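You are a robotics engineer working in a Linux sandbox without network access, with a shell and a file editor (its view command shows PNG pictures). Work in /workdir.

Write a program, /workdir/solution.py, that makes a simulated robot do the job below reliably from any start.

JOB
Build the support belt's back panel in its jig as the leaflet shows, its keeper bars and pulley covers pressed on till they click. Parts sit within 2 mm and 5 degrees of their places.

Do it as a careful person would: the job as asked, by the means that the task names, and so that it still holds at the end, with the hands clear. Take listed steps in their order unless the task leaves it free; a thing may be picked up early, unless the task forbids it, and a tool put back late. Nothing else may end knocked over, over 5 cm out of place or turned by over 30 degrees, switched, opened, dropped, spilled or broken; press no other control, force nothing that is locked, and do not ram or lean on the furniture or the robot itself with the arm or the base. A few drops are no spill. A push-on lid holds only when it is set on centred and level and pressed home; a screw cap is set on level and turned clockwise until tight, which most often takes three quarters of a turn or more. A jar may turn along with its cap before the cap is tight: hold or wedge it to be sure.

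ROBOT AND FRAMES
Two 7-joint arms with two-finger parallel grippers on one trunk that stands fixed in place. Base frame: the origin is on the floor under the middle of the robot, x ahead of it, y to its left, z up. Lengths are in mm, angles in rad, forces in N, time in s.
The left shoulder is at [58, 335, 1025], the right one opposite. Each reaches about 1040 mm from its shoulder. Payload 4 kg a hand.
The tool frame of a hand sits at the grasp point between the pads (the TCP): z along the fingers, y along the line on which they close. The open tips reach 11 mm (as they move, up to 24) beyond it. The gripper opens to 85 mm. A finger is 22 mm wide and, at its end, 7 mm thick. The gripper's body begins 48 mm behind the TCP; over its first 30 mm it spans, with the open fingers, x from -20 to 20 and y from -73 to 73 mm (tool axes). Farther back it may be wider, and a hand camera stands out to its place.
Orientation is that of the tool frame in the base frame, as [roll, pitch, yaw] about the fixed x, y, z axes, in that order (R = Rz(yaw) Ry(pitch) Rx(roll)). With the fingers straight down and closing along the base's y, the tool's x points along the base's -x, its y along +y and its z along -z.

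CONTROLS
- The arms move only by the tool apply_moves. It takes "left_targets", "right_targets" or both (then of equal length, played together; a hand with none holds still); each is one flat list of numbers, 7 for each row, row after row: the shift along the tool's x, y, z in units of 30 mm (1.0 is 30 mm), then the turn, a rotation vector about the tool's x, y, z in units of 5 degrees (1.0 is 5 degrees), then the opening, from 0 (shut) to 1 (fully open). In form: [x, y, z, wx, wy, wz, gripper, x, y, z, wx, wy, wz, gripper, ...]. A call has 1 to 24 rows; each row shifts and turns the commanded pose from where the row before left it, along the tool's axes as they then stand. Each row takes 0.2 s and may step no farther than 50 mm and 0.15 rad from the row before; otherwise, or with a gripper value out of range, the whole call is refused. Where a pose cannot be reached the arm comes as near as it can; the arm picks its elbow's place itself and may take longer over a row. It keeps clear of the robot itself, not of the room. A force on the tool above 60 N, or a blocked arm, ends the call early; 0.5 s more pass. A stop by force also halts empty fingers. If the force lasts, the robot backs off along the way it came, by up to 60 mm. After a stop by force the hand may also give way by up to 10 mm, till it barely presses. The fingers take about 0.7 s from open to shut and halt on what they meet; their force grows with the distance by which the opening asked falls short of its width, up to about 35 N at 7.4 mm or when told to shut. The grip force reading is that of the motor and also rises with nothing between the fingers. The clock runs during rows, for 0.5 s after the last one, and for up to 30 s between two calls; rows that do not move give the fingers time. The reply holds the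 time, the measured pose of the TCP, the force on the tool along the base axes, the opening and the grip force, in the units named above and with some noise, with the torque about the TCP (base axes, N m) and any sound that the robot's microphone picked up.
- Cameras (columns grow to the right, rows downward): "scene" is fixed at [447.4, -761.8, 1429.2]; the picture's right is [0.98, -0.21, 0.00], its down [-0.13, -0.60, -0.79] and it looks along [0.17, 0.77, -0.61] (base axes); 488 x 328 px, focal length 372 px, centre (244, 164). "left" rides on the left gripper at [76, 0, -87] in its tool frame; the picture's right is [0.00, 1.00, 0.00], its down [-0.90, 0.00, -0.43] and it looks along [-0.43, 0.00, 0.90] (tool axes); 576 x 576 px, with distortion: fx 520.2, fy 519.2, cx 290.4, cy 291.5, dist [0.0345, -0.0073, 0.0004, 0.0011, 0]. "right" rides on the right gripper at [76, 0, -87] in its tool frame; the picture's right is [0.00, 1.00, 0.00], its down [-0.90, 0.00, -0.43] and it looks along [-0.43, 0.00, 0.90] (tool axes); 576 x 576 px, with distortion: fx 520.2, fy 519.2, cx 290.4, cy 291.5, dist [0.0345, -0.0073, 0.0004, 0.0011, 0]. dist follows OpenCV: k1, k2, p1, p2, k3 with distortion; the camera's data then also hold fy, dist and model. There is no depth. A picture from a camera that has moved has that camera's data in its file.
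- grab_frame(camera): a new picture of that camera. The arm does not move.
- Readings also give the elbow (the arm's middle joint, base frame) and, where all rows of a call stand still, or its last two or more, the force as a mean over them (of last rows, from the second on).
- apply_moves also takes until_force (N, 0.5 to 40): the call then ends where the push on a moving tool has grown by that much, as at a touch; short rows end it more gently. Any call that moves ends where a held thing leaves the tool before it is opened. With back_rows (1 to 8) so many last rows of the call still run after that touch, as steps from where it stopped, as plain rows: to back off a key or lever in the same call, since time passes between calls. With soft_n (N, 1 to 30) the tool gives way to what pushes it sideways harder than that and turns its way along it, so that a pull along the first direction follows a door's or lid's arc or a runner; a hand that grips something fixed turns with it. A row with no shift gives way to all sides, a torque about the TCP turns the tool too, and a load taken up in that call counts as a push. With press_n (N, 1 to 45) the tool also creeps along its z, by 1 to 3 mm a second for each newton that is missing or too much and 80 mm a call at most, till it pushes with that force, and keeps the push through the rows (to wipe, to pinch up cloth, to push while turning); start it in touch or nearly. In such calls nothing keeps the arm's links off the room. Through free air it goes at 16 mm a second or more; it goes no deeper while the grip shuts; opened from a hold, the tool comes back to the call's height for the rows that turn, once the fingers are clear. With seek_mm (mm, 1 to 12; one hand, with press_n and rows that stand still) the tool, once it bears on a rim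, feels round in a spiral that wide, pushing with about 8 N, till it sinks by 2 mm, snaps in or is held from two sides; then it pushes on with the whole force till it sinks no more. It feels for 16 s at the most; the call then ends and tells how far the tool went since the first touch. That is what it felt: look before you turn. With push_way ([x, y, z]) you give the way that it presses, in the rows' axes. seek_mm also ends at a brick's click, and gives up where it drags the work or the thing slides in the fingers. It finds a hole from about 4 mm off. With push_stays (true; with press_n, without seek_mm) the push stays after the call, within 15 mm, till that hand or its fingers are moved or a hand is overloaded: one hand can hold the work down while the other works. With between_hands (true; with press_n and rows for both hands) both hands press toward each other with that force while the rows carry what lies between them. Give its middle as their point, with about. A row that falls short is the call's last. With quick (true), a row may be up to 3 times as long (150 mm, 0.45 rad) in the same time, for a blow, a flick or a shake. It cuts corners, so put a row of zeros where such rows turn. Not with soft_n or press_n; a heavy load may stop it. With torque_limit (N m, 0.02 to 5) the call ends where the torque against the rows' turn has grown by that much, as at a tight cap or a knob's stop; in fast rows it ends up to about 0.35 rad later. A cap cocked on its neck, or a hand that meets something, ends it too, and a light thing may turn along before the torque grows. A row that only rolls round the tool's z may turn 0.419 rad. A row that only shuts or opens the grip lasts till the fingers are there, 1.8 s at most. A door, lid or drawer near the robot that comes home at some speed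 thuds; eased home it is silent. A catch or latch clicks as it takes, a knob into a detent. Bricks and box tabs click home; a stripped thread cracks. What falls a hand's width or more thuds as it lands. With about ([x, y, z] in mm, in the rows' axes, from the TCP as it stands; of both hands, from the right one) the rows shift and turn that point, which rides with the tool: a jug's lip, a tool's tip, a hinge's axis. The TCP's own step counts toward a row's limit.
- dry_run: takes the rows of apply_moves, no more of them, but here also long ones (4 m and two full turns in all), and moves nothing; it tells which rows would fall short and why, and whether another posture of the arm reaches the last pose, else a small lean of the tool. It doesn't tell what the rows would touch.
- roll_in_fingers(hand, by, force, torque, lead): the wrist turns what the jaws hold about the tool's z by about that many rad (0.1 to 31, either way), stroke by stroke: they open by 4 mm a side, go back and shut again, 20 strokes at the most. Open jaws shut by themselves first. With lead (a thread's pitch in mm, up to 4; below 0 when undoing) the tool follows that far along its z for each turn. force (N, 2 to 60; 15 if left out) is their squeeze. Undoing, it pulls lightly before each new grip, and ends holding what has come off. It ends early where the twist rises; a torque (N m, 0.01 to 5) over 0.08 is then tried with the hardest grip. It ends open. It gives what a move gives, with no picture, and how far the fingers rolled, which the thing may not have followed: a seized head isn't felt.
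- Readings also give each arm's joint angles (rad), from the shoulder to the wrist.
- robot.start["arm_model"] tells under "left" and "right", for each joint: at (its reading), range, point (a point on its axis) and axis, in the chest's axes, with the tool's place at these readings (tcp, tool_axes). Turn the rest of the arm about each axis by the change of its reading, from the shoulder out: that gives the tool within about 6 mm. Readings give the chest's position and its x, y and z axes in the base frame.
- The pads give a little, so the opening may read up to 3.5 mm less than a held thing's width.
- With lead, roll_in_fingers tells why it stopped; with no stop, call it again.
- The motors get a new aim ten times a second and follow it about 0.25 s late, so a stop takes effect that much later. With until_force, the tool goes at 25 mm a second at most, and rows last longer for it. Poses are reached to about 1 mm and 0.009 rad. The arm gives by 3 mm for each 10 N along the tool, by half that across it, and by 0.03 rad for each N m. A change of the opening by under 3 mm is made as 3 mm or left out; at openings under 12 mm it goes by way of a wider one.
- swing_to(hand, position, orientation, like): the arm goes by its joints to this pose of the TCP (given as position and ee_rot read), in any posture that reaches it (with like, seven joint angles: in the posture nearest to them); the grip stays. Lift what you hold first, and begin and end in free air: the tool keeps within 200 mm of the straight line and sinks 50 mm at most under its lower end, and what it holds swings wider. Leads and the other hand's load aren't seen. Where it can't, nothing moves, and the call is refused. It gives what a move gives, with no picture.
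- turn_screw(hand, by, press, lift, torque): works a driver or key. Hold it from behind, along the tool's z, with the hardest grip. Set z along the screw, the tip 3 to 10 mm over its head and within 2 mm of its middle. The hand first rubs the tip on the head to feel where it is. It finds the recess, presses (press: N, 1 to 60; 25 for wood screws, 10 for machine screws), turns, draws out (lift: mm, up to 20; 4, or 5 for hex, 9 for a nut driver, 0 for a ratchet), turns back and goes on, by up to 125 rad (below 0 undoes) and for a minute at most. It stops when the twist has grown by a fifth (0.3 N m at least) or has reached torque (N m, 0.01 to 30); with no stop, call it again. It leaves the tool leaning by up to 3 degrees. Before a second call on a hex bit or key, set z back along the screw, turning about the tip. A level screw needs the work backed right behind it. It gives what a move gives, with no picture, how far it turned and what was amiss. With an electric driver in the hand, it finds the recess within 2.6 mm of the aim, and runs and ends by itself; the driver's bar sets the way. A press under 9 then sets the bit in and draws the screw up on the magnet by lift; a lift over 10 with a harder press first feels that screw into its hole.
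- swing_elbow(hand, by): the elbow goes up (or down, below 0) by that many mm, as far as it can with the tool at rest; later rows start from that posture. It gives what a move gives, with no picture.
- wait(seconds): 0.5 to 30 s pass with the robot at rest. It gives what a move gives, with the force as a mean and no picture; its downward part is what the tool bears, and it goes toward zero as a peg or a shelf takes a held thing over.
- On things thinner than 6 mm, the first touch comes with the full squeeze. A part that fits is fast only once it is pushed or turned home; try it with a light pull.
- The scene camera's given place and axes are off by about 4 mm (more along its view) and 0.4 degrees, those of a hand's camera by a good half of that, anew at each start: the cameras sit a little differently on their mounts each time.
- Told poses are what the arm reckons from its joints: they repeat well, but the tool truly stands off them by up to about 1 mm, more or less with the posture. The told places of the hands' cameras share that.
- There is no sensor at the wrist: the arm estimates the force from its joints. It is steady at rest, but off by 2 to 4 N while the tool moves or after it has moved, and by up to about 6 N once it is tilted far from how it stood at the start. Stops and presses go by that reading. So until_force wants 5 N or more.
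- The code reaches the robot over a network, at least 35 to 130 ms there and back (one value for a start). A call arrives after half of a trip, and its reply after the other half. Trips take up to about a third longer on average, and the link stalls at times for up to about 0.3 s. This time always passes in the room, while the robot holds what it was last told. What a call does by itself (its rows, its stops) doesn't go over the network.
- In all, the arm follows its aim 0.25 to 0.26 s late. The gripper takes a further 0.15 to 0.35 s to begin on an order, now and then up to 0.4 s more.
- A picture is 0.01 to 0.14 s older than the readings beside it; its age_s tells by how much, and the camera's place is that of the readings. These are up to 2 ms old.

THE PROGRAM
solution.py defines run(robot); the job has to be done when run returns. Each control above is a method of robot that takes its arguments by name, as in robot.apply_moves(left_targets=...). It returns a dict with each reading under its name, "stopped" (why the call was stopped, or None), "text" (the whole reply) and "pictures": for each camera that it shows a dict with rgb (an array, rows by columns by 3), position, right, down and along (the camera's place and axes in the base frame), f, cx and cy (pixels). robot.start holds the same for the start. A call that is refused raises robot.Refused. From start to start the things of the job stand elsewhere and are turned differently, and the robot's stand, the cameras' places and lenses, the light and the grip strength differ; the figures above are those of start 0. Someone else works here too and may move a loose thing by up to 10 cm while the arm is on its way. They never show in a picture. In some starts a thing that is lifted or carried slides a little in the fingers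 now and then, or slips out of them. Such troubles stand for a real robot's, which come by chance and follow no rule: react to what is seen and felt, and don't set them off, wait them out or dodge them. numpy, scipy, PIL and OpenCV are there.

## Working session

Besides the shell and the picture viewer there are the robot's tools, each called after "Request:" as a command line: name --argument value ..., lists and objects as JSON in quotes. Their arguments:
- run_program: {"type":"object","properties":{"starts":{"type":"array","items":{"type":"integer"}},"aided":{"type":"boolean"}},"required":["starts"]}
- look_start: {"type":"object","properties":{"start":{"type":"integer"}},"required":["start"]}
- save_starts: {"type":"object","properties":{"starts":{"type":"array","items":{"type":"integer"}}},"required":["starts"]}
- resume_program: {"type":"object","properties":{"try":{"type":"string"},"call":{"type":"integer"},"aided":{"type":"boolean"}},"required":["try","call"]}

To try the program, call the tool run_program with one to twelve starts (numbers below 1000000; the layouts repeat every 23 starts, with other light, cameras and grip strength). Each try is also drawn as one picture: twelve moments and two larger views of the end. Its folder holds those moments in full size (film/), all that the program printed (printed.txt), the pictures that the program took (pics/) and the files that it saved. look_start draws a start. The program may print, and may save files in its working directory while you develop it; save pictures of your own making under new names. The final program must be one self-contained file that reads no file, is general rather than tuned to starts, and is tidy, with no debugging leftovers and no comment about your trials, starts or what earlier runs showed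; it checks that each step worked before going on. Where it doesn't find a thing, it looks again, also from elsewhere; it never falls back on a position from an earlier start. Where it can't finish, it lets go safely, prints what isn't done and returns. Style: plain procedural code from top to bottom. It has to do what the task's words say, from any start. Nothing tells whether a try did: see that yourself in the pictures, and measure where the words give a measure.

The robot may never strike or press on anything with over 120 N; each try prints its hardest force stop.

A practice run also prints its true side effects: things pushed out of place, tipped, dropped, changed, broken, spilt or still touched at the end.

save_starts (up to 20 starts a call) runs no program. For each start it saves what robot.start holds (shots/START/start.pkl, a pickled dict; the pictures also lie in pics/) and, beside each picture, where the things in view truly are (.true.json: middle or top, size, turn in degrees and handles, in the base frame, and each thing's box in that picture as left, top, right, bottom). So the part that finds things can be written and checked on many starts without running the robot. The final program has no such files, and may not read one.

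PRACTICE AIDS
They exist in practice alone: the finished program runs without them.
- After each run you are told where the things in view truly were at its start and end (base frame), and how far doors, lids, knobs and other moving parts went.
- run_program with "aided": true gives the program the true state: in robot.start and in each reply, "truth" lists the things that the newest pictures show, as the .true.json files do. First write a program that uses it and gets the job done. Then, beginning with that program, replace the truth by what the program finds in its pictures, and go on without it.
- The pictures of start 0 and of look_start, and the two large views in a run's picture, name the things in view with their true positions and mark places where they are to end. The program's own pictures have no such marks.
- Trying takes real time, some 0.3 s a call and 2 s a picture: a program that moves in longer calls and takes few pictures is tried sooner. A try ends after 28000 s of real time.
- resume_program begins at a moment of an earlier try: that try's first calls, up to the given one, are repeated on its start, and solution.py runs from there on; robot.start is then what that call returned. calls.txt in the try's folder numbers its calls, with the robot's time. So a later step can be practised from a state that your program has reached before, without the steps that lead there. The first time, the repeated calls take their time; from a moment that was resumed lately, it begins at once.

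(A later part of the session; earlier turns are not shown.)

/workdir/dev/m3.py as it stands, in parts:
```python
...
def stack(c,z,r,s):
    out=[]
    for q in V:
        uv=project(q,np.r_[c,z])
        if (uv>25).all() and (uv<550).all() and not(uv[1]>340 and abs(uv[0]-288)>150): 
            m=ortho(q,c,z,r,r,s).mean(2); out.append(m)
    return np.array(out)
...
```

View /workdir/pics/a.png

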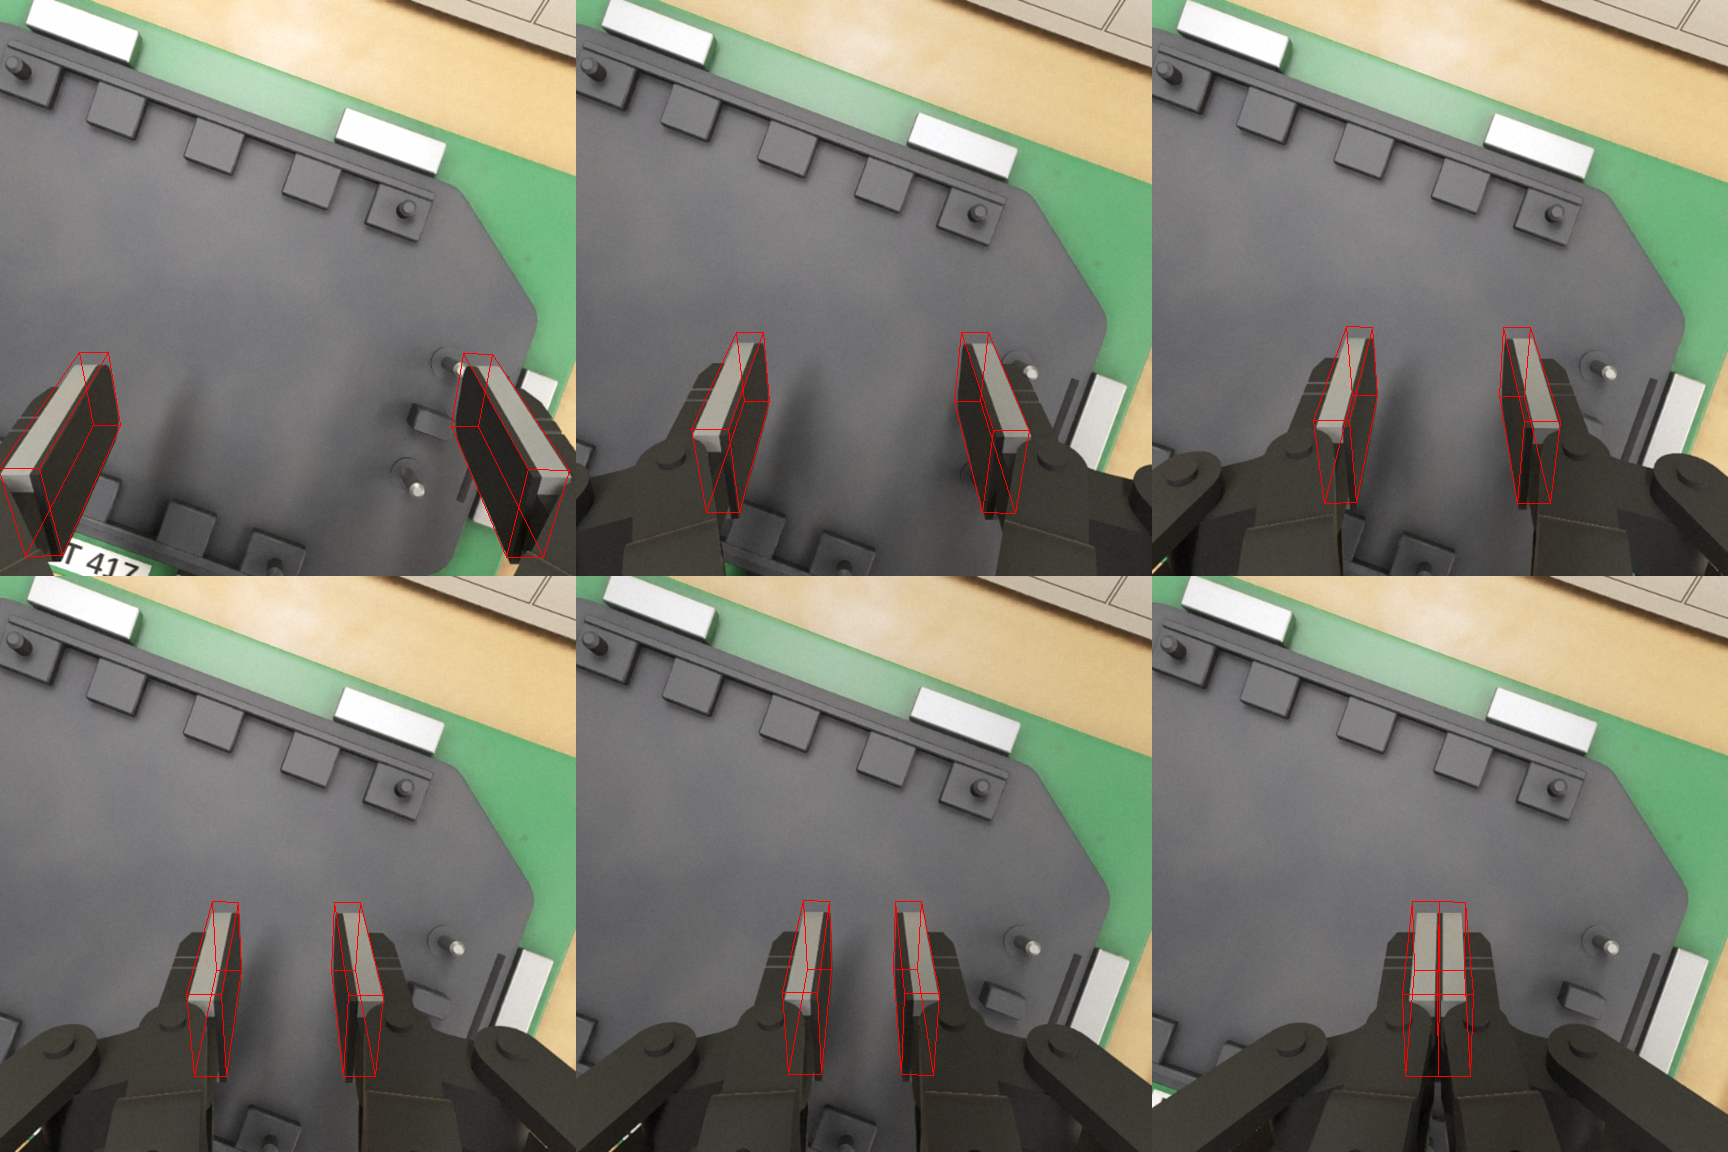

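```bash
cd /workdir; df -h . | tail -1; mkdir -p src; cat > src/a_core.py <<'EOF'
"""Builds the support belt's back panel in its jig: stays, keeper bars, pulleys, covers.

Lengths are in mm. Poses are 4x4 matrices in the base frame. A part's frame has its origin in the
middle of its underside, x along the part and z up. The jig's frame has its origin in the middle of
its underside, y along its long side and x away from the robot.
"""
import cv2
import numpy as np
from scipy.spatial.transform import Rotation

# ---------------------------------------------------------------- the robot

SHOULDER = {"left": np.array([60.0, 330.0, 1025.0]), "right": np.array([60.0, -330.0, 1025.0])}
SIDE = {"left": 1.0, "right": -1.0}
WRIST_TO_TCP = 309.5
REACH = 727.0                      # from the shoulder to the wrist
FULL_GAP = 85.2
PAD_HALF_WIDTH = 11.0
PAD_THICKNESS = 7.0
CAMERA_LEAN = 25.5                 # with the tool leaning by so much, its camera looks straight down
FINGERS_DOWN = np.diag([-1.0, 1.0, -1.0])
UP = np.array([0.0, 0.0, 1.0])

state = {}                         # what is known of the arms and of the bench


class Setback(Exception):
    """A step did not work out; it may be tried again."""


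# ---------------------------------------------------------------- geometry

def pose(position=(0, 0, 0), rotation=None):
    matrix = np.eye(4)
    matrix[:3, 3] = position
    if rotation is not None:
        matrix[:3, :3] = rotation
    return matrix


def turn(axis, degrees):
    return Rotation.from_euler(axis, degrees, degrees=True).as_matrix()


def spin(vector):
    return cv2.Rodrigues(np.asarray(vector, float))[0]


def spin_vector(rotation):
    return Rotation.from_matrix(rotation).as_rotvec()


def inverse(frame):
    return pose(-frame[:3, :3].T @ frame[:3, 3], frame[:3, :3].T)


def apply(frame, points):
    return np.asarray(points, float) @ frame[:3, :3].T + frame[:3, 3]


def shifted(frame, by):
    return pose(frame[:3, 3] + by, frame[:3, :3])


def unit(vectors):
    return vectors / np.maximum(np.linalg.norm(vectors, axis=-1, keepdims=True), 1e-9)


def bearing(vector):
    return np.degrees(np.arctan2(vector[1], vector[0]))


def wrapped(degrees, period=360.0):
    return (degrees + period / 2) % period - period / 2


def tilt(frame):
    return np.degrees(np.arccos(np.clip(frame[2, 2], -1, 1)))


def swing(start, end):
    """The shortest turn from one direction to another, as a rotation vector."""
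    axis = np.cross(start, end)
    return unit(axis) * np.arctan2(np.linalg.norm(axis), start @ end)


def box_corners(x, y, z):
    return np.array([(a, b, c) for a in x for b in y for c in z], float)


def leaning(heading, lean, roll=0.0):
    """Tool axes with the camera toward `heading` and the fingers leaning that way, camera on top."""
    return turn("z", heading + 180) @ turn("y", lean) @ turn("x", roll) @ FINGERS_DOWN


def finger_length(gap):
    """How far the finger tips reach beyond the TCP; they swing on links of 57 mm."""
    return np.sqrt(57.0 ** 2 - (gap / 2 - 5.9) ** 2) - 32.8


def wrist(tool):
    return tool[:3, 3] - WRIST_TO_TCP * tool[:3, 2]


def outward(hand, point):
    return bearing(point - SHOULDER[hand])


def swing_and_heading(hand, tool):
    """The tool's lean as a rotation vector, and its heading within the wrist's range."""
    lean = swing(-UP, tool[:3, 2])
    ahead = outward(hand, wrist(tool))
    return lean, ahead + wrapped(bearing(spin(-lean) @ tool[:3, 0]) - ahead)


def reachable(hand, tool, spare=0.0):
    distance = np.linalg.norm(wrist(tool) - SHOULDER[hand])
    twist = swing_and_heading(hand, tool)[1] - outward(hand, wrist(tool))
    return 300 < distance < REACH - spare and abs(twist) < 145


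# ---------------------------------------------------------------- moving

def note(reply):
    """Keeps the readings of a reply."""
    for hand in SIDE:
        arm = state[hand]
        axes = Rotation.from_euler("xyz", reply[hand + "_ee_rot"]).as_matrix()
        arm["tool"] = pose(reply[hand + "_position"], axes)
        arm["gap"] = reply[hand + "_finger_gap"]
        arm["force"] = np.array(reply[hand + "_force"])
        arm["last_joint"] = np.degrees(reply[hand + "_joint angles"][6])


def wake(robot):
    state.clear()
    state.update(robot=robot, left={}, right={})
    note(robot.start)
    for hand in SIDE:
        arm = state[hand]
        arm.update(aim=arm["tool"].copy(), opening=FULL_GAP, mount_error=np.eye(4), held=None)
        arm["mount"] = inverse(arm["tool"]) @ told_camera(robot.start["pictures"][hand])


def path_poses(hand, goals, step):
    """Poses along straight legs through the goals, turning the way that the wrist's range allows."""
    arm = state[hand]
    lean, heading = swing_and_heading(hand, arm["aim"])
    by_joint = outward(hand, wrist(arm["aim"])) - SIDE[hand] * arm["last_joint"]
    if abs(arm["last_joint"]) > 120:
        heading = by_joint + wrapped(heading - by_joint)
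    start = np.r_[arm["aim"][:3, 3], lean, heading]
    poses = []
    for goal in goals:
        lean, heading = swing_and_heading(hand, goal)
        end = np.r_[goal[:3, 3], lean, heading]
        change = end - start
        angle = np.linalg.norm(change[3:6]) + abs(np.radians(change[6]))
        count = int(np.ceil(max(np.linalg.norm(change[:3]) / step, angle / 0.14, 1)))
        for share in np.arange(1, count + 1) / count:
            now = start + change * share
            poses.append(pose(now[:3], spin(now[3:6]) @ leaning(now[6], 0)))
        start = end
    return poses


def move(hand, *goals, gap=None, step=40.0, rest=1, **options):
    """Moves the tool through the goals, or only its fingers; returns the reply."""
    arm = state[hand]
    if gap is not None:
        arm["opening"] = float(np.clip(gap, 0, FULL_GAP))
    poses = path_poses(hand, goals, step)
    poses += [poses[-1] if poses else arm["aim"]] * rest
    distance = np.linalg.norm(poses[-1][:3, 3] - arm["aim"][:3, 3])
    for first in range(0, len(poses), 24):
        rows = []
        for target in poses[first:first + 24]:
            change = inverse(arm["aim"]) @ target
            rows += [*change[:3, 3] / 30, *np.degrees(spin_vector(change[:3, :3])) / 5, arm["opening"] / FULL_GAP]
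            arm["aim"] = target
        reply = state["robot"].apply_moves(**{hand + "_targets": [float(v) for v in rows]}, **options)
        note(reply)
        if reply["stopped"]:
            break
    follow_readings(hand, 1.0 if reply["stopped"] else min(0.25 + distance / 150, 0.8))
    return reply


def follow_readings(hand, share):
    """Draws the remembered commanded pose toward the measured one, which scatters about it."""
    arm = state[hand]
    shift = arm["tool"][:3, 3] - arm["aim"][:3, 3]
    twist = spin_vector(arm["tool"][:3, :3] @ arm["aim"][:3, :3].T)
    lost = np.linalg.norm(twist) > 0.03
    if lost or np.linalg.norm(shift) > 4:
        share = 1.0
    arm["aim"] = pose(arm["aim"][:3, 3] + share * shift, spin(twist * (1.0 if lost else 0.15)) @ arm["aim"][:3, :3])


def told_camera(picture):
    axes = np.stack([picture["right"], picture["down"], picture["along"]], axis=1)
    return pose(picture["position"], Rotation.from_matrix(axes).as_matrix())


def viewpoint(hand, target, distance, heading=None, lean=CAMERA_LEAN):
    """The tool pose whose camera looks at the target; it leans further where that is out of reach."""
    mount = state[hand]["mount"]
    heading = outward(hand, target) if heading is None else heading
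    for more in np.arange(0, 31, 3):
        axes = leaning(heading, lean + more)
        tool = pose(target - axes @ (mount[:3, 3] + distance * mount[:3, 2]), axes)
        if reachable(hand, tool):
            break
    return tool
EOF
cat src/a_core.py - > solution.py <<'EOF'
import pickle
META=[]
def snap(hand,tag):
    r=state['robot'].grab_frame(camera=hand); p=dict(r['pictures'][hand]); p['png']=cv2.imencode('.png',p.pop('rgb'))[1]
    META.append(dict(tag=tag,hand=hand,pic=p,tool=state[hand]['tool'],gap=state[hand]['gap'],truth=r.get('truth')))
    return r.get('truth')
def park(hand): return pose([540,SIDE[hand]*450,980],leaning(0,25))
def run(robot):
    wake(robot)
    for h in SIDE: move(h,park(h))
    for h in SIDE:
        s=SIDE[h]
        move(h,viewpoint(h,np.array([720,0,750.]),450)); t=snap(h,'first')
        if isinstance(t,dict): t=t['things']
        J=np.array([k for k in t if k['name']=='panel jig'][0]['centre'],float); o=outward(h,J)
        for i,(d,dist,hd,ln) in enumerate([((0,0),300,o,25),((0,s*50),230,o-s*55,28),((0,0),260,o,50),((0,s*50),230,o+s*55,28),((-30,s*50),230,o,12)]):
            move(h,viewpoint(h,J+np.r_[d,5],dist,hd,ln)); snap(h,f'jig{i}')
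        for i,d in enumerate([(-110,s*290),(70,s*330)]):
            move(h,viewpoint(h,J+np.r_[d,0],420,0)); t=snap(h,f'survey{i}')
        if isinstance(t,dict): t=t['things']
        for i,k in enumerate(t):
            if k['name'].split()[-1] not in (('stay','bar') if h=='left' else ('pulley','cover')): continue
            c=np.array(k['centre']); a=k['yaw']+(0 if 'bar' not in k['name'] else 90)
            if 'pulley'==k['name'].split()[-1]: a=outward(h,c)+90
            side=turn('z',a)[:,0]
            for j in (1,-1):
                T=viewpoint(h,c,240 if h=='left' else 200); move(h,shifted(T,side*j*40)) if reachable(h,shifted(T,side*j*40)) else move(h,viewpoint(h,c+side*j*40,240 if h=='left' else 200))
                snap(h,f'close {i} {j}')
        move(h,park(h))
    pickle.dump((META,{k:v for k,v in robot.start.items()}),open('meta.pkl','wb'))
EOF
```

```text
/dev/vda        252G  1.6G   80G   2% /
```

Request:
run_program --starts '[47,60]' --aided true

```text
start 47: the program ran to its end; ended at 101 s after 86 calls; force stops 0; side effects: none; picture: runs/007_start47/film.png
truly, at the start (base frame, mm): wide stay middle [658.0, 387.0, 755.0], turned -81.0 degrees; wide stay middle [676.0, 280.0, 755.0], turned -81.0 degrees; narrow stay middle [667.0, 333.0, 755.0], turned -81.0 degrees; narrow stay middle [684.0, 229.0, 755.0], turned -81.0 degrees; lace pulley middle [746.0, -243.0, 752.0], turned -23.0 degrees; lace pulley middle [633.0, -245.0, 752.0], turned 118.0 degrees; lace pulley middle [665.0, -301.0, 752.0], turned 42.0 degrees; lace pulley middle [609.0, -167.0, 750.0], turned 98.0 degrees; keeper bar middle [791.0, 356.0, 752.0], turned -100.0 degrees; pulley cover middle [765.0, -197.0, 752.0], turned -100.0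 degrees; keeper bar middle [868.0, 399.0, 752.0], turned 87.0 degrees; pulley cover middle [719.0, -320.0, 752.0], turned -2.0 degrees; stay board middle [725.0, 317.0, 744.0], turned -81.0 degrees
truly, at the end (base frame, mm): wide stay middle [658.0, 387.0, 755.0], turned -81.0 degrees; wide stay middle [676.0, 280.0, 755.0], turned -81.0 degrees; narrow stay middle [667.0, 333.0, 755.0], turned -81.0 degrees; narrow stay middle [684.0, 229.0, 755.0], turned -81.0 degrees; lace pulley middle [746.0, -243.0, 752.0], turned -23.0 degrees; lace pulley middle [633.0, -245.0, 752.0], turned 118.0 degrees; lace pulley middle [665.0, -301.0, 752.0], turned 42.0 degrees; keeper bar middle [791.0, 356.0, 752.0], turned -100.0 degrees; pulley cover middle [765.0, -197.0, 752.0], turned -100.0 degrees; keeper bar middle [868.0, 399.0, 752.0], turned 87.0 degrees; pulley cover middle [719.0, -320.0, 752.0], turned -2.0 degrees; stay board middle [725.0, 317.0, 744.0], turned -81.0 degrees; pulley board middle [736.0, -286.0, 744.0], turned -99.0 degrees

start 60: the program ran to its end; ended at 100 s after 86 calls; force stops 0; side effects: none; picture: runs/007_start60/film.png
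truly, at the start (base frame, mm): wide stay middle [617.0, 307.0, 755.0], turned -87.0 degrees; wide stay middle [696.0, 94.0, 749.0], turned 91.0 degrees; narrow stay middle [620.0, 253.0, 755.0], turned -87.0 degrees; narrow stay middle [625.0, 147.0, 755.0], turned -87.0 degrees; lace pulley middle [625.0, -303.0, 752.0], turned 115.0 degrees; lace pulley middle [576.0, -258.0, 744.0], turned -90.0 degrees; lace pulley middle [552.0, -367.0, 752.0], turned -118.0 degrees; lace pulley middle [546.0, -315.0, 750.0], turned -23.0 degrees; keeper bar middle [741.0, 234.0, 752.0], turned -87.0 degrees; pulley cover middle [797.0, -309.0, 752.0], turned 179.0 degrees; keeper bar middle [815.0, 312.0, 752.0], turned 99.0 degrees; pulley cover middle [640.0, -410.0, 752.0], turned -96.0 degrees; stay board middle [676.0, 230.0, 744.0], turned -87.0 degrees; pulley board middle [690.0, -380.0, 744.0], turned -90.0 degrees; back shell middle [720.0, -95.0, 760.0], turned -90.0 degrees; panel jig middle [720.0, -95.0, 748.0], turned -90.0 degrees
truly, at the end (base frame, mm): wide stay middle [617.0, 307.0, 755.0], turned -87.0 degrees; wide stay middle [696.0, 94.0, 749.0], turned 91.0 degrees; narrow stay middle [620.0, 253.0, 755.0], turned -87.0 degrees; narrow stay middle [625.0, 147.0, 755.0], turned -87.0 degrees; lace pulley middle [625.0, -303.0, 752.0], turned 115.0 degrees; lace pulley middle [576.0, -258.0, 744.0], turned -90.0 degrees; lace pulley middle [552.0, -367.0, 752.0], turned -118.0 degrees; lace pulley middle [546.0, -315.0, 750.0], turned -23.0 degrees; keeper bar middle [741.0, 234.0, 752.0], turned -87.0 degrees; pulley cover middle [797.0, -309.0, 752.0], turned 179.0 degrees; keeper bar middle [815.0, 312.0, 752.0], turned 99.0 degrees; pulley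 cover middle [640.0, -410.0, 752.0], turned -96.0 degrees; pulley board middle [690.0, -380.0, 744.0], turned -90.0 degrees; stay board middle [676.0, 230.0, 744.0], turned -87.0 degrees
```

```bash
cd /workdir; ls runs; cat > dev/sheet.py <<'EOF'
import pickle,cv2,numpy as np,sys
M,_=pickle.load(open(sys.argv[1],'rb'))
ims=[cv2.resize(cv2.imdecode(m['pic']['png'],1),(240,240),interpolation=cv2.INTER_AREA) for m in M]
while len(ims)%8: ims.append(ims[0]*0)
cv2.imwrite('/workdir/pics/a.png',np.vstack([np.hstack(ims[i:i+8]) for i in range(0,len(ims),8)])[...,::-1])
print([k['name'] for k in M[0]['truth']])
EOF
python3 dev/sheet.py runs/*start60/meta.pkl
```

```text
002_start1
004_start0
005_start0
006_start0
007_start47
007_start60
['wide stay', 'wide stay', 'narrow stay', 'narrow stay', 'lace pulley', 'lace pulley', 'lace pulley', 'lace pulley', 'keeper bar', 'pulley cover', 'keeper bar', 'pulley cover', 'pulley board', 'back shell', 'panel jig', 'stay board']
```

View /workdir/pics/a.png

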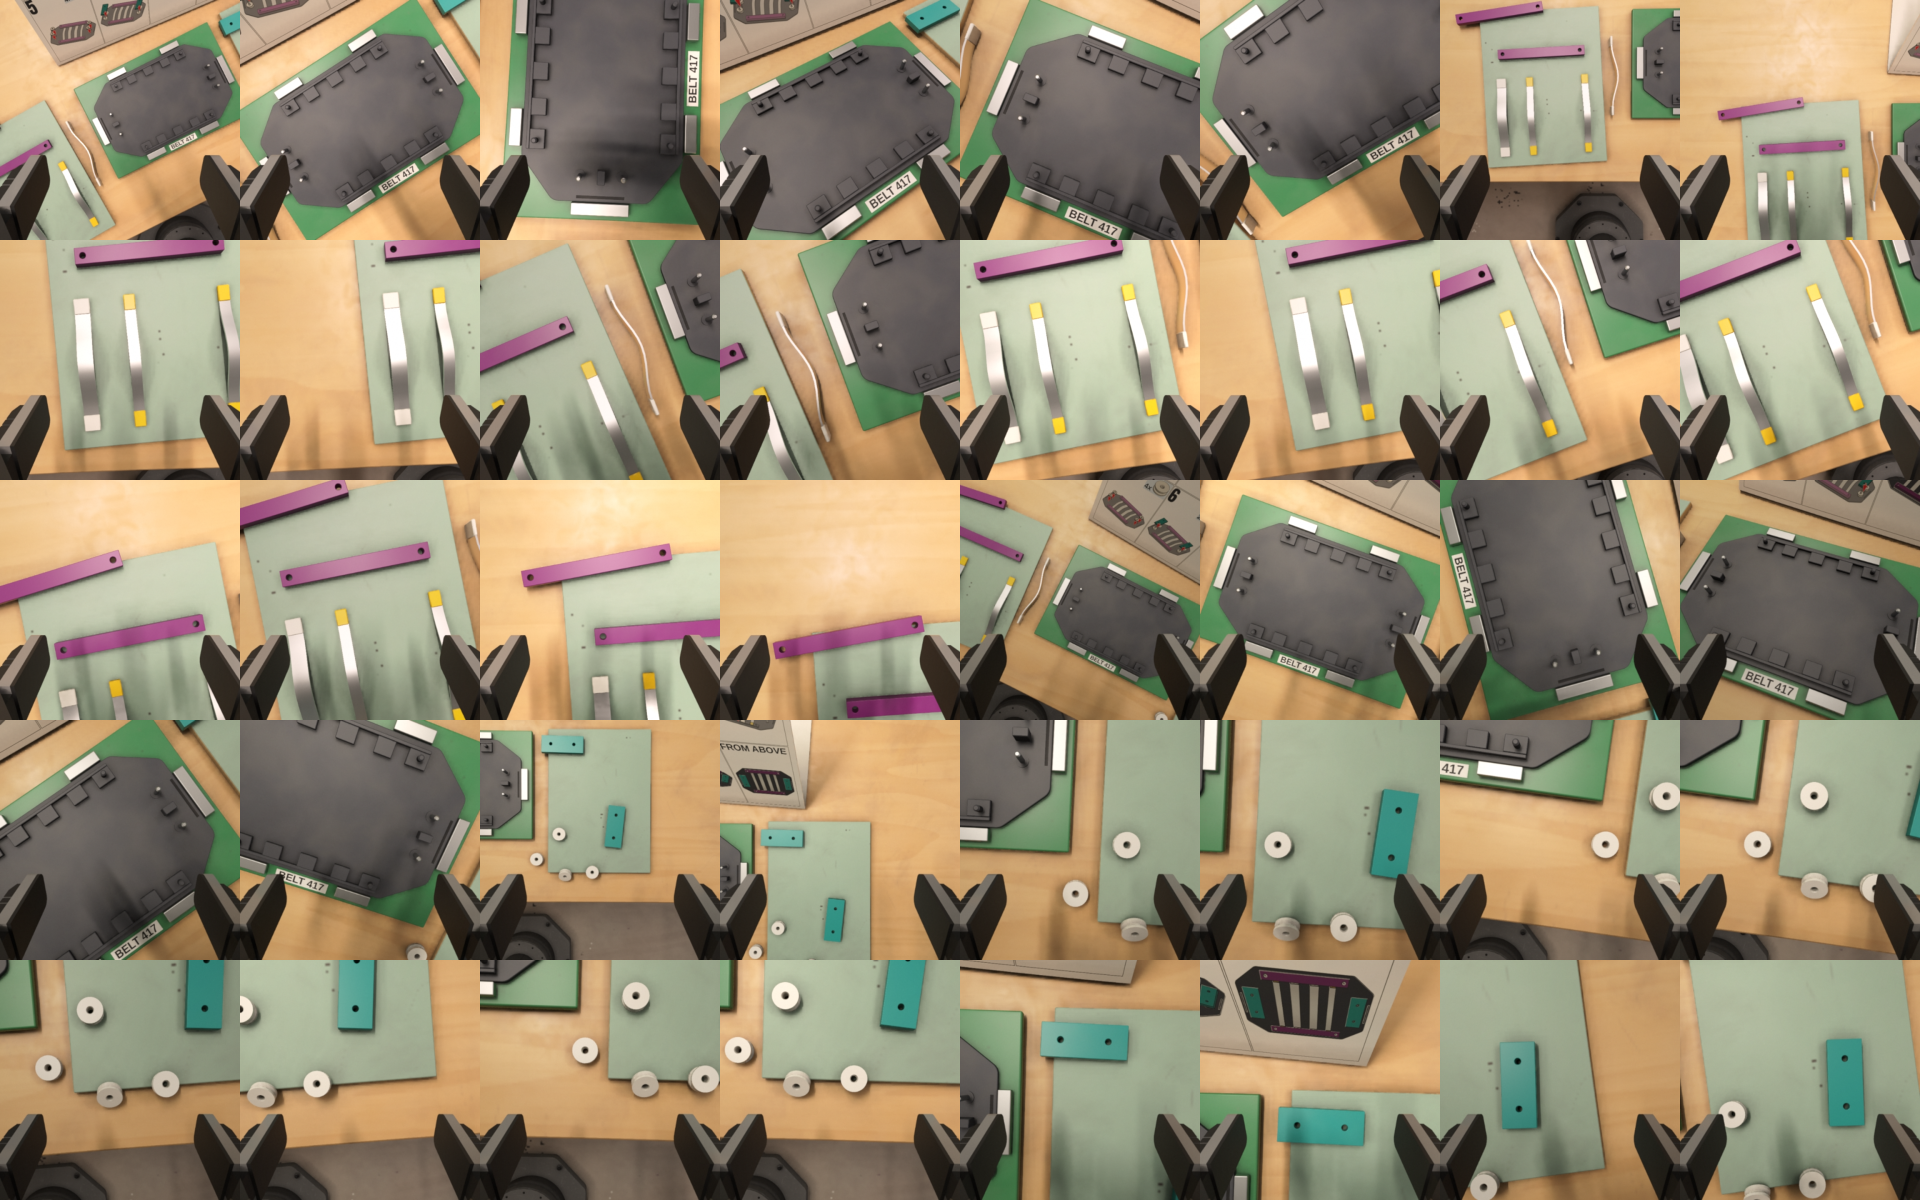

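Request:
run_program --starts '[46,48,49,50,51,52,53,54,55,56,57]' --aided true

```text
start 46: the program ran to its end; ended at 104 s after 86 calls; force stops 0; side effects: none; picture: runs/008_start46/film.png
truly, at the start (base frame, mm): wide stay middle [621.0, 396.0, 755.0], turned -86.0 degrees; wide stay middle [615.0, 310.0, 755.0], turned -87.0 degrees; narrow stay middle [612.0, 364.0, 755.0], turned -87.0 degrees; narrow stay middle [618.0, 258.0, 755.0], turned -87.0 degrees; lace pulley middle [763.0, -177.0, 751.0], turned -161.0 degrees; lace pulley middle [577.0, -254.0, 752.0], turned -136.0 degrees; lace pulley middle [595.0, -308.0, 752.0], turned -139.0 degrees; lace pulley middle [574.0, -183.0, 752.0], turned 64.0 degrees; keeper bar middle [733.0, 345.0, 752.0], turned -87.0 degrees; pulley cover middle [674.0, -248.0, 752.0], turned -79.0 degrees; keeper bar middle [811.0, 409.0, 752.0], turned 109.0 degrees; pulley cover middle [743.0, -334.0, 752.0], turned 145.0 degrees; stay board middle [668.0, 341.0, 744.0], turned -87.0 degrees; back shell middle [720.0, 5.0, 760.0], turned -90.0 degrees; panel jig middle [720.0, 5.0, 748.0], turned -90.0 degrees
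truly, at the end (base frame, mm): wide stay middle [621.0, 396.0, 755.0], turned -86.0 degrees; wide stay middle [615.0, 310.0, 755.0], turned -87.0 degrees; narrow stay middle [612.0, 364.0, 755.0], turned -87.0 degrees; narrow stay middle [618.0, 258.0, 755.0], turned -87.0 degrees; lace pulley middle [763.0, -177.0, 751.0], turned -161.0 degrees; lace pulley middle [577.0, -254.0, 752.0], turned -136.0 degrees; lace pulley middle [595.0, -308.0, 752.0], turned -139.0 degrees; keeper bar middle [733.0, 345.0, 752.0], turned -87.0 degrees; pulley cover middle [674.0, -248.0, 752.0], turned -79.0 degrees; keeper bar middle [811.0, 409.0, 752.0], turned 109.0 degrees; pulley cover middle [743.0, -334.0, 752.0], turned 145.0 degrees; stay board middle [668.0, 341.0, 744.0], turned -87.0 degrees; pulley board middle [690.0, -280.0, 744.0], turned -90.0 degrees

start 48: the program ran to its end; ended at 101 s after 86 calls; force stops 0; side effects: none; picture: runs/008_start48/film.png
truly, at the start (base frame, mm): wide stay middle [605.0, 304.0, 755.0], turned -85.0 degrees; wide stay middle [633.0, 207.0, 755.0], turned -86.0 degrees; narrow stay middle [609.0, 250.0, 755.0], turned -85.0 degrees; narrow stay middle [618.0, 145.0, 755.0], turned -85.0 degrees; lace pulley middle [596.0, -400.0, 752.0], turned -38.0 degrees; lace pulley middle [727.0, -411.0, 752.0], turned 74.0 degrees; lace pulley middle [563.0, -265.0, 748.0], turned 163.0 degrees; lace pulley middle [540.0, -327.0, 751.0], turned 83.0 degrees; keeper bar middle [731.0, 234.0, 752.0], turned -85.0 degrees; pulley cover middle [782.0, -320.0, 752.0], turned -65.0 degrees; keeper bar middle [810.0, 241.0, 752.0], turned -86.0 degrees; pulley cover middle [804.0, -416.0, 752.0], turned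 -164.0 degrees; pulley board middle [682.0, -379.0, 744.0], turned -91.0 degrees; stay board middle [666.0, 229.0, 744.0], turned -85.0 degrees; back shell middle [720.0, -95.0, 760.0], turned -90.0 degrees; panel jig middle [720.0, -95.0, 748.0], turned -90.0 degrees
truly, at the end (base frame, mm): wide stay middle [605.0, 304.0, 755.0], turned -85.0 degrees; wide stay middle [633.0, 207.0, 755.0], turned -86.0 degrees; narrow stay middle [609.0, 250.0, 755.0], turned -85.0 degrees; narrow stay middle [618.0, 145.0, 755.0], turned -85.0 degrees; lace pulley middle [596.0, -400.0, 752.0], turned -38.0 degrees; lace pulley middle [727.0, -411.0, 752.0], turned 74.0 degrees; lace pulley middle [563.0, -265.0, 748.0], turned 163.0 degrees; lace pulley middle [540.0, -327.0, 751.0], turned 83.0 degrees; keeper bar middle [731.0, 234.0, 752.0], turned -85.0 degrees; pulley cover middle [782.0, -320.0, 752.0], turned -65.0 degrees; keeper bar middle [810.0, 241.0, 752.0], turned -86.0 degrees; pulley cover middle [804.0, -416.0, 752.0], turned -164.0 degrees; pulley board middle [682.0, -379.0, 744.0], turned -91.0 degrees; stay board middle [666.0, 229.0, 744.0], turned -85.0 degrees

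start 49: the program ran to its end; ended at 108 s after 86 calls; force stops 0; side effects: none; picture: runs/008_start49/film.png
truly, at the start (base frame, mm): wide stay middle [631.0, 337.0, 755.0], turned -84.0 degrees; wide stay middle [641.0, 230.0, 755.0], turned -84.0 degrees; narrow stay middle [636.0, 284.0, 755.0], turned -84.0 degrees; narrow stay middle [613.0, 164.0, 755.0], turned -73.0 degrees; lace pulley middle [535.0, -216.0, 744.0], turned -158.0 degrees; lace pulley middle [545.0, -283.0, 750.0], turned 91.0 degrees; lace pulley middle [749.0, -362.0, 752.0], turned 3.0 degrees; lace pulley middle [558.0, -370.0, 752.0], turned 127.0 degrees; keeper bar middle [758.0, 270.0, 752.0], turned -84.0 degrees; pulley cover middle [729.0, -284.0, 752.0], turned 77.0 degrees; keeper bar middle [843.0, 307.0, 752.0], turned -66.0 degrees; pulley cover middle [817.0, -309.0, 752.0], turned -154.0 degrees; stay board middle [693.0, 263.0, 744.0], turned -84.0 degrees
truly, at the end (base frame, mm): wide stay middle [631.0, 337.0, 755.0], turned -84.0 degrees; wide stay middle [641.0, 230.0, 755.0], turned -84.0 degrees; narrow stay middle [636.0, 284.0, 755.0], turned -84.0 degrees; narrow stay middle [613.0, 164.0, 755.0], turned -73.0 degrees; lace pulley middle [535.0, -216.0, 744.0], turned -158.0 degrees; lace pulley middle [545.0, -283.0, 750.0], turned 91.0 degrees; lace pulley middle [749.0, -362.0, 752.0], turned 3.0 degrees; lace pulley middle [558.0, -370.0, 752.0], turned 127.0 degrees; keeper bar middle [758.0, 270.0, 752.0], turned -84.0 degrees; pulley cover middle [729.0, -284.0, 752.0], turned 77.0 degrees; keeper bar middle [843.0, 307.0, 752.0], turned -66.0 degrees; pulley cover middle [817.0, -309.0, 752.0], turned -154.0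 degrees; pulley board middle [690.0, -330.0, 744.0], turned -90.0 degrees; stay board middle [693.0, 263.0, 744.0], turned -84.0 degrees

start 50: the program ran to its end; ended at 100 s after 86 calls; force stops 0; side effects: none; picture: runs/008_start50/film.png
truly, at the start (base frame, mm): wide stay middle [622.0, 351.0, 755.0], turned -90.0 degrees; wide stay middle [621.0, 243.0, 755.0], turned -90.0 degrees; narrow stay middle [621.0, 297.0, 755.0], turned -90.0 degrees; narrow stay middle [627.0, 209.0, 755.0], turned 86.0 degrees; lace pulley middle [678.0, -323.0, 752.0], turned 22.0 degrees; lace pulley middle [563.0, -312.0, 752.0], turned -34.0 degrees; lace pulley middle [708.0, -233.0, 752.0], turned -68.0 degrees; lace pulley middle [554.0, -383.0, 752.0], turned 67.0 degrees; keeper bar middle [761.0, 284.0, 752.0], turned 79.0 degrees; pulley cover middle [790.0, -280.0, 752.0], turned -143.0 degrees; keeper bar middle [840.0, 341.0, 744.0], turned -90.0 degrees; pulley cover middle [801.0, -379.0, 752.0], turned 87.0 degrees; stay board middle [676.0, 271.0, 744.0], turned -90.0 degrees; pulley board middle [691.0, -332.0, 744.0], turned -88.0 degrees; back shell middle [720.0, -45.0, 760.0], turned -90.0 degrees; panel jig middle [720.0, -45.0, 748.0], turned -90.0 degrees
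truly, at the end (base frame, mm): wide stay middle [622.0, 351.0, 755.0], turned -90.0 degrees; wide stay middle [621.0, 243.0, 755.0], turned -90.0 degrees; narrow stay middle [621.0, 297.0, 755.0], turned -90.0 degrees; narrow stay middle [627.0, 209.0, 755.0], turned 86.0 degrees; lace pulley middle [678.0, -323.0, 752.0], turned 22.0 degrees; lace pulley middle [563.0, -312.0, 752.0], turned -34.0 degrees; lace pulley middle [554.0, -383.0, 752.0], turned 67.0 degrees; keeper bar middle [761.0, 284.0, 752.0], turned 79.0 degrees; pulley cover middle [790.0, -280.0, 752.0], turned -143.0 degrees; keeper bar middle [840.0, 341.0, 744.0], turned -90.0 degrees; pulley cover middle [801.0, -379.0, 752.0], turned 87.0 degrees; pulley board middle [691.0, -332.0, 744.0], turned -88.0 degrees; stay board middle [676.0, 271.0, 744.0], turned -90.0 degrees

start 51: the program ran to its end; ended at 99 s after 86 calls; force stops 0; side effects: none; picture: runs/008_start51/film.png
truly, at the start (base frame, mm): wide stay middle [646.0, 451.0, 755.0], turned -89.0 degrees; wide stay middle [648.0, 344.0, 755.0], turned -89.0 degrees; narrow stay middle [647.0, 398.0, 755.0], turned -89.0 degrees; narrow stay middle [650.0, 292.0, 755.0], turned -89.0 degrees; lace pulley middle [646.0, -189.0, 752.0], turned -51.0 degrees; lace pulley middle [630.0, -235.0, 752.0], turned -168.0 degrees; lace pulley middle [676.0, -258.0, 752.0], turned -123.0 degrees; lace pulley middle [589.0, -273.0, 752.0], turned 60.0 degrees; keeper bar middle [768.0, 375.0, 752.0], turned -89.0 degrees; pulley cover middle [793.0, -188.0, 752.0], turned -107.0 degrees; keeper bar middle [820.0, 376.0, 752.0], turned -89.0 degrees; pulley cover middle [781.0, -282.0, 752.0], turned 9.0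 degrees; pulley board middle [693.0, -259.0, 744.0], turned -85.0 degrees; stay board middle [703.0, 373.0, 744.0], turned -89.0 degrees; back shell middle [720.0, 55.0, 760.0], turned -90.0 degrees; panel jig middle [720.0, 55.0, 748.0], turned -90.0 degrees
truly, at the end (base frame, mm): wide stay middle [646.0, 451.0, 755.0], turned -89.0 degrees; wide stay middle [648.0, 344.0, 755.0], turned -89.0 degrees; narrow stay middle [647.0, 398.0, 755.0], turned -89.0 degrees; narrow stay middle [650.0, 292.0, 755.0], turned -89.0 degrees; lace pulley middle [646.0, -189.0, 752.0], turned -51.0 degrees; lace pulley middle [630.0, -235.0, 752.0], turned -168.0 degrees; lace pulley middle [676.0, -258.0, 752.0], turned -123.0 degrees; lace pulley middle [589.0, -273.0, 752.0], turned 60.0 degrees; keeper bar middle [768.0, 375.0, 752.0], turned -89.0 degrees; pulley cover middle [793.0, -188.0, 752.0], turned -107.0 degrees; keeper bar middle [820.0, 376.0, 752.0], turned -89.0 degrees; pulley cover middle [781.0, -282.0, 752.0], turned 9.0 degrees; stay board middle [703.0, 373.0, 744.0], turned -89.0 degrees; pulley board middle [693.0, -259.0, 744.0], turned -85.0 degrees

start 52: the program ran to its end; ended at 102 s after 86 calls; force stops 0; side effects: none; picture: runs/008_start52/film.png
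truly, at the start (base frame, mm): wide stay middle [612.0, 300.0, 755.0], turned -80.0 degrees; wide stay middle [630.0, 193.0, 755.0], turned -80.0 degrees; narrow stay middle [621.0, 246.0, 755.0], turned -80.0 degrees; narrow stay middle [638.0, 142.0, 755.0], turned -80.0 degrees; lace pulley middle [594.0, -363.0, 752.0], turned -102.0 degrees; lace pulley middle [614.0, -308.0, 752.0], turned 144.0 degrees; lace pulley middle [780.0, -295.0, 752.0], turned 64.0 degrees; lace pulley middle [656.0, -278.0, 750.0], turned 162.0 degrees; keeper bar middle [743.0, 241.0, 752.0], turned -80.0 degrees; pulley cover middle [815.0, -432.0, 752.0], turned -155.0 degrees; keeper bar middle [790.0, 321.0, 752.0], turned 119.0 degrees; pulley cover middle [711.0, -401.0, 752.0], turned 93.0 degrees; pulley board middle [696.0, -384.0, 744.0], turned -91.0 degrees; back shell middle [720.0, -95.0, 760.0], turned -90.0 degrees; panel jig middle [720.0, -95.0, 748.0], turned -90.0 degrees; stay board middle [679.0, 230.0, 744.0], turned -80.0 degrees
truly, at the end (base frame, mm): wide stay middle [612.0, 300.0, 755.0], turned -80.0 degrees; wide stay middle [630.0, 193.0, 755.0], turned -80.0 degrees; narrow stay middle [621.0, 246.0, 755.0], turned -80.0 degrees; narrow stay middle [638.0, 142.0, 755.0], turned -80.0 degrees; lace pulley middle [594.0, -363.0, 752.0], turned -102.0 degrees; lace pulley middle [614.0, -308.0, 752.0], turned 144.0 degrees; lace pulley middle [780.0, -295.0, 752.0], turned 64.0 degrees; lace pulley middle [656.0, -278.0, 750.0], turned 162.0 degrees; keeper bar middle [743.0, 241.0, 752.0], turned -80.0 degrees; pulley cover middle [815.0, -432.0, 752.0], turned -155.0 degrees; keeper bar middle [790.0, 321.0, 752.0], turned 119.0 degrees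; pulley cover middle [711.0, -401.0, 752.0], turned 93.0 degrees; pulley board middle [696.0, -384.0, 744.0], turned -91.0 degrees; stay board middle [679.0, 230.0, 744.0], turned -80.0 degrees

start 53: the program ran to its end; ended at 98 s after 86 calls; force stops 0; side effects: none; picture: runs/008_start53/film.png
truly, at the start (base frame, mm): wide stay middle [632.0, 357.0, 755.0], turned -84.0 degrees; wide stay middle [644.0, 250.0, 755.0], turned -84.0 degrees; narrow stay middle [638.0, 304.0, 755.0], turned -84.0 degrees; narrow stay middle [649.0, 198.0, 755.0], turned -84.0 degrees; lace pulley middle [705.0, -233.0, 752.0], turned -79.0 degrees; lace pulley middle [563.0, -384.0, 752.0], turned 104.0 degrees; lace pulley middle [546.0, -249.0, 751.0], turned 101.0 degrees; lace pulley middle [715.0, -384.0, 752.0], turned -138.0 degrees; keeper bar middle [760.0, 291.0, 752.0], turned -84.0 degrees; pulley cover middle [810.0, -283.0, 752.0], turned -32.0 degrees; keeper bar middle [805.0, 333.0, 752.0], turned 107.0 degrees; pulley cover middle [638.0, -278.0, 752.0], turned -141.0 degrees; stay board middle [696.0, 284.0, 744.0], turned -84.0 degrees; back shell middle [720.0, -45.0, 760.0], turned -90.0 degrees; panel jig middle [720.0, -45.0, 748.0], turned -90.0 degrees
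truly, at the end (base frame, mm): wide stay middle [632.0, 357.0, 755.0], turned -84.0 degrees; wide stay middle [644.0, 250.0, 755.0], turned -84.0 degrees; narrow stay middle [638.0, 304.0, 755.0], turned -84.0 degrees; lace pulley middle [705.0, -233.0, 752.0], turned -79.0 degrees; lace pulley middle [563.0, -384.0, 752.0], turned 104.0 degrees; lace pulley middle [546.0, -249.0, 751.0], turned 101.0 degrees; lace pulley middle [715.0, -384.0, 752.0], turned -138.0 degrees; keeper bar middle [760.0, 291.0, 752.0], turned -84.0 degrees; pulley cover middle [810.0, -283.0, 752.0], turned -32.0 degrees; keeper bar middle [805.0, 333.0, 752.0], turned 107.0 degrees; pulley cover middle [638.0, -278.0, 752.0], turned -141.0 degrees; pulley board middle [690.0, -330.0, 744.0], turned -90.0 degrees; stay board middle [696.0, 284.0, 744.0], turned -84.0 degrees

start 54: the program ran to its end; ended at 105 s after 86 calls; force stops 0; side effects: none; picture: runs/008_start54/film.png
truly, at the start (base frame, mm): wide stay middle [632.0, 280.0, 755.0], turned -88.0 degrees; wide stay middle [636.0, 172.0, 755.0], turned -88.0 degrees; narrow stay middle [634.0, 226.0, 755.0], turned -88.0 degrees; narrow stay middle [638.0, 120.0, 755.0], turned -88.0 degrees; lace pulley middle [819.0, -362.0, 752.0], turned -13.0 degrees; lace pulley middle [692.0, -329.0, 752.0], turned 27.0 degrees; lace pulley middle [677.0, -431.0, 752.0], turned -88.0 degrees; lace pulley middle [602.0, -329.0, 752.0], turned 43.0 degrees; keeper bar middle [760.0, 180.0, 752.0], turned -75.0 degrees; pulley cover middle [747.0, -427.0, 752.0], turned 74.0 degrees; keeper bar middle [532.0, 231.0, 749.0], turned -88.0 degrees; pulley cover middle [546.0, -296.0, 750.0], turned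 -179.0 degrees; pulley board middle [695.0, -391.0, 744.0], turned -88.0 degrees; back shell middle [720.0, -95.0, 760.0], turned -90.0 degrees; stay board middle [690.0, 202.0, 744.0], turned -88.0 degrees; panel jig middle [720.0, -95.0, 748.0], turned -90.0 degrees
truly, at the end (base frame, mm): wide stay middle [632.0, 280.0, 755.0], turned -88.0 degrees; wide stay middle [636.0, 172.0, 755.0], turned -88.0 degrees; narrow stay middle [634.0, 226.0, 755.0], turned -88.0 degrees; narrow stay middle [638.0, 120.0, 755.0], turned -88.0 degrees; lace pulley middle [819.0, -362.0, 752.0], turned -13.0 degrees; lace pulley middle [692.0, -329.0, 752.0], turned 27.0 degrees; lace pulley middle [677.0, -431.0, 752.0], turned -88.0 degrees; lace pulley middle [602.0, -329.0, 752.0], turned 43.0 degrees; keeper bar middle [760.0, 180.0, 752.0], turned -75.0 degrees; pulley cover middle [747.0, -427.0, 752.0], turned 74.0 degrees; keeper bar middle [532.0, 231.0, 749.0], turned -88.0 degrees; pulley cover middle [546.0, -296.0, 750.0], turned -179.0 degrees; pulley board middle [695.0, -391.0, 744.0], turned -88.0 degrees; stay board middle [690.0, 202.0, 744.0], turned -88.0 degrees

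start 55: the program ran to its end; ended at 104 s after 86 calls; force stops 0; side effects: none; picture: runs/008_start55/film.png
truly, at the start (base frame, mm): wide stay middle [609.0, 456.0, 755.0], turned -91.0 degrees; wide stay middle [608.0, 348.0, 755.0], turned -91.0 degrees; narrow stay middle [608.0, 402.0, 755.0], turned -91.0 degrees; narrow stay middle [607.0, 296.0, 755.0], turned -91.0 degrees; lace pulley middle [659.0, -152.0, 752.0], turned -126.0 degrees; lace pulley middle [560.0, -225.0, 752.0], turned 179.0 degrees; lace pulley middle [639.0, -264.0, 752.0], turned -100.0 degrees; lace pulley middle [583.0, -138.0, 752.0], turned 116.0 degrees; keeper bar middle [728.0, 375.0, 752.0], turned -91.0 degrees; pulley cover middle [717.0, -226.0, 752.0], turned -5.0 degrees; keeper bar middle [784.0, 464.0, 752.0], turned 99.0 degrees; pulley cover middle [811.0, -270.0, 752.0], turned -110.0 degrees; stay board middle [663.0, 376.0, 744.0], turned -91.0 degrees; back shell middle [720.0, 55.0, 760.0], turned -90.0 degrees; pulley board middle [690.0, -229.0, 744.0], turned -95.0 degrees; panel jig middle [720.0, 55.0, 748.0], turned -90.0 degrees
truly, at the end (base frame, mm): wide stay middle [609.0, 456.0, 755.0], turned -91.0 degrees; wide stay middle [608.0, 348.0, 755.0], turned -91.0 degrees; narrow stay middle [608.0, 402.0, 755.0], turned -91.0 degrees; narrow stay middle [607.0, 296.0, 755.0], turned -91.0 degrees; lace pulley middle [659.0, -152.0, 752.0], turned -126.0 degrees; lace pulley middle [560.0, -225.0, 752.0], turned 179.0 degrees; lace pulley middle [639.0, -264.0, 752.0], turned -100.0 degrees; lace pulley middle [583.0, -138.0, 752.0], turned 116.0 degrees; keeper bar middle [728.0, 375.0, 752.0], turned -91.0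 degrees; pulley cover middle [717.0, -226.0, 752.0], turned -5.0 degrees; keeper bar middle [784.0, 464.0, 752.0], turned 99.0 degrees; pulley cover middle [811.0, -270.0, 752.0], turned -110.0 degrees; stay board middle [663.0, 376.0, 744.0], turned -91.0 degrees; pulley board middle [690.0, -229.0, 744.0], turned -95.0 degrees

start 56: the program ran to its end; ended at 107 s after 86 calls; force stops 0; side effects: none; picture: runs/008_start56/film.png
truly, at the start (base frame, mm): wide stay middle [626.0, 450.0, 755.0], turned -95.0 degrees; wide stay middle [617.0, 342.0, 755.0], turned -95.0 degrees; narrow stay middle [600.0, 387.0, 755.0], turned 74.0 degrees; narrow stay middle [612.0, 291.0, 755.0], turned -95.0 degrees; lace pulley middle [591.0, -272.0, 752.0], turned 43.0 degrees; lace pulley middle [677.0, -148.0, 752.0], turned 157.0 degrees; lace pulley middle [540.0, -155.0, 744.0], turned 140.0 degrees; lace pulley middle [756.0, -146.0, 752.0], turned -42.0 degrees; keeper bar middle [739.0, 360.0, 752.0], turned -95.0 degrees; pulley cover middle [810.0, -220.0, 752.0], turned 73.0 degrees; keeper bar middle [790.0, 355.0, 752.0], turned -95.0 degrees; pulley cover middle [726.0, -278.0, 752.0], turned -176.0 degrees; pulley board middle [698.0, -243.0, 744.0], turned -93.0 degrees; back shell middle [720.0, 55.0, 760.0], turned -90.0 degrees; panel jig middle [720.0, 55.0, 748.0], turned -90.0 degrees; stay board middle [674.0, 365.0, 744.0], turned -95.0 degrees
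truly, at the end (base frame, mm): wide stay middle [626.0, 450.0, 755.0], turned -95.0 degrees; wide stay middle [617.0, 342.0, 755.0], turned -95.0 degrees; narrow stay middle [600.0, 387.0, 755.0], turned 74.0 degrees; narrow stay middle [612.0, 291.0, 755.0], turned -95.0 degrees; lace pulley middle [591.0, -272.0, 752.0], turned 43.0 degrees; lace pulley middle [677.0, -148.0, 752.0], turned 157.0 degrees; lace pulley middle [540.0, -155.0, 744.0], turned 140.0 degrees; lace pulley middle [756.0, -146.0, 752.0], turned -42.0 degrees; keeper bar middle [739.0, 360.0, 752.0], turned -95.0 degrees; pulley cover middle [810.0, -220.0, 752.0], turned 73.0 degrees; keeper bar middle [790.0, 355.0, 752.0], turned -95.0 degrees; pulley cover middle [726.0, -278.0, 752.0], turned -176.0 degrees; stay board middle [674.0, 365.0, 744.0], turned -95.0 degrees; pulley board middle [698.0, -243.0, 744.0], turned -93.0 degrees

start 57: the program ran to its end; ended at 106 s after 86 calls; force stops 0; side effects: none; picture: runs/008_start57/film.png
truly, at the start (base frame, mm): wide stay middle [642.0, 446.0, 755.0], turned -92.0 degrees; wide stay middle [638.0, 338.0, 755.0], turned -92.0 degrees; narrow stay middle [640.0, 392.0, 755.0], turned -92.0 degrees; narrow stay middle [636.0, 286.0, 755.0], turned -92.0 degrees; lace pulley middle [620.0, -149.0, 752.0], turned 116.0 degrees; lace pulley middle [781.0, -136.0, 752.0], turned 152.0 degrees; lace pulley middle [781.0, -196.0, 752.0], turned 31.0 degrees; lace pulley middle [564.0, -121.0, 744.0], turned -95.0 degrees; keeper bar middle [770.0, 443.0, 752.0], turned -94.0 degrees; pulley cover middle [567.0, -280.0, 752.0], turned -161.0 degrees; keeper bar middle [811.0, 359.0, 752.0], turned -92.0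 degrees; pulley cover middle [762.0, -273.0, 752.0], turned 43.0 degrees; stay board middle [694.0, 363.0, 744.0], turned -92.0 degrees; back shell middle [720.0, 55.0, 760.0], turned -90.0 degrees; panel jig middle [720.0, 55.0, 748.0], turned -90.0 degrees; pulley board middle [661.0, -235.0, 744.0], turned -88.0 degrees
truly, at the end (base frame, mm): wide stay middle [642.0, 446.0, 755.0], turned -92.0 degrees; wide stay middle [638.0, 338.0, 755.0], turned -92.0 degrees; narrow stay middle [640.0, 392.0, 755.0], turned -92.0 degrees; narrow stay middle [636.0, 286.0, 755.0], turned -92.0 degrees; lace pulley middle [620.0, -149.0, 752.0], turned 116.0 degrees; lace pulley middle [781.0, -136.0, 752.0], turned 152.0 degrees; lace pulley middle [781.0, -196.0, 752.0], turned 31.0 degrees; lace pulley middle [564.0, -121.0, 744.0], turned -95.0 degrees; keeper bar middle [770.0, 443.0, 752.0], turned -94.0 degrees; pulley cover middle [567.0, -280.0, 752.0], turned -161.0 degrees; keeper bar middle [811.0, 359.0, 752.0], turned -92.0 degrees; pulley cover middle [762.0, -273.0, 752.0], turned 43.0 degrees; stay board middle [694.0, 363.0, 744.0], turned -92.0 degrees; pulley board middle [661.0, -235.0, 744.0], turned -88.0 degrees
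```

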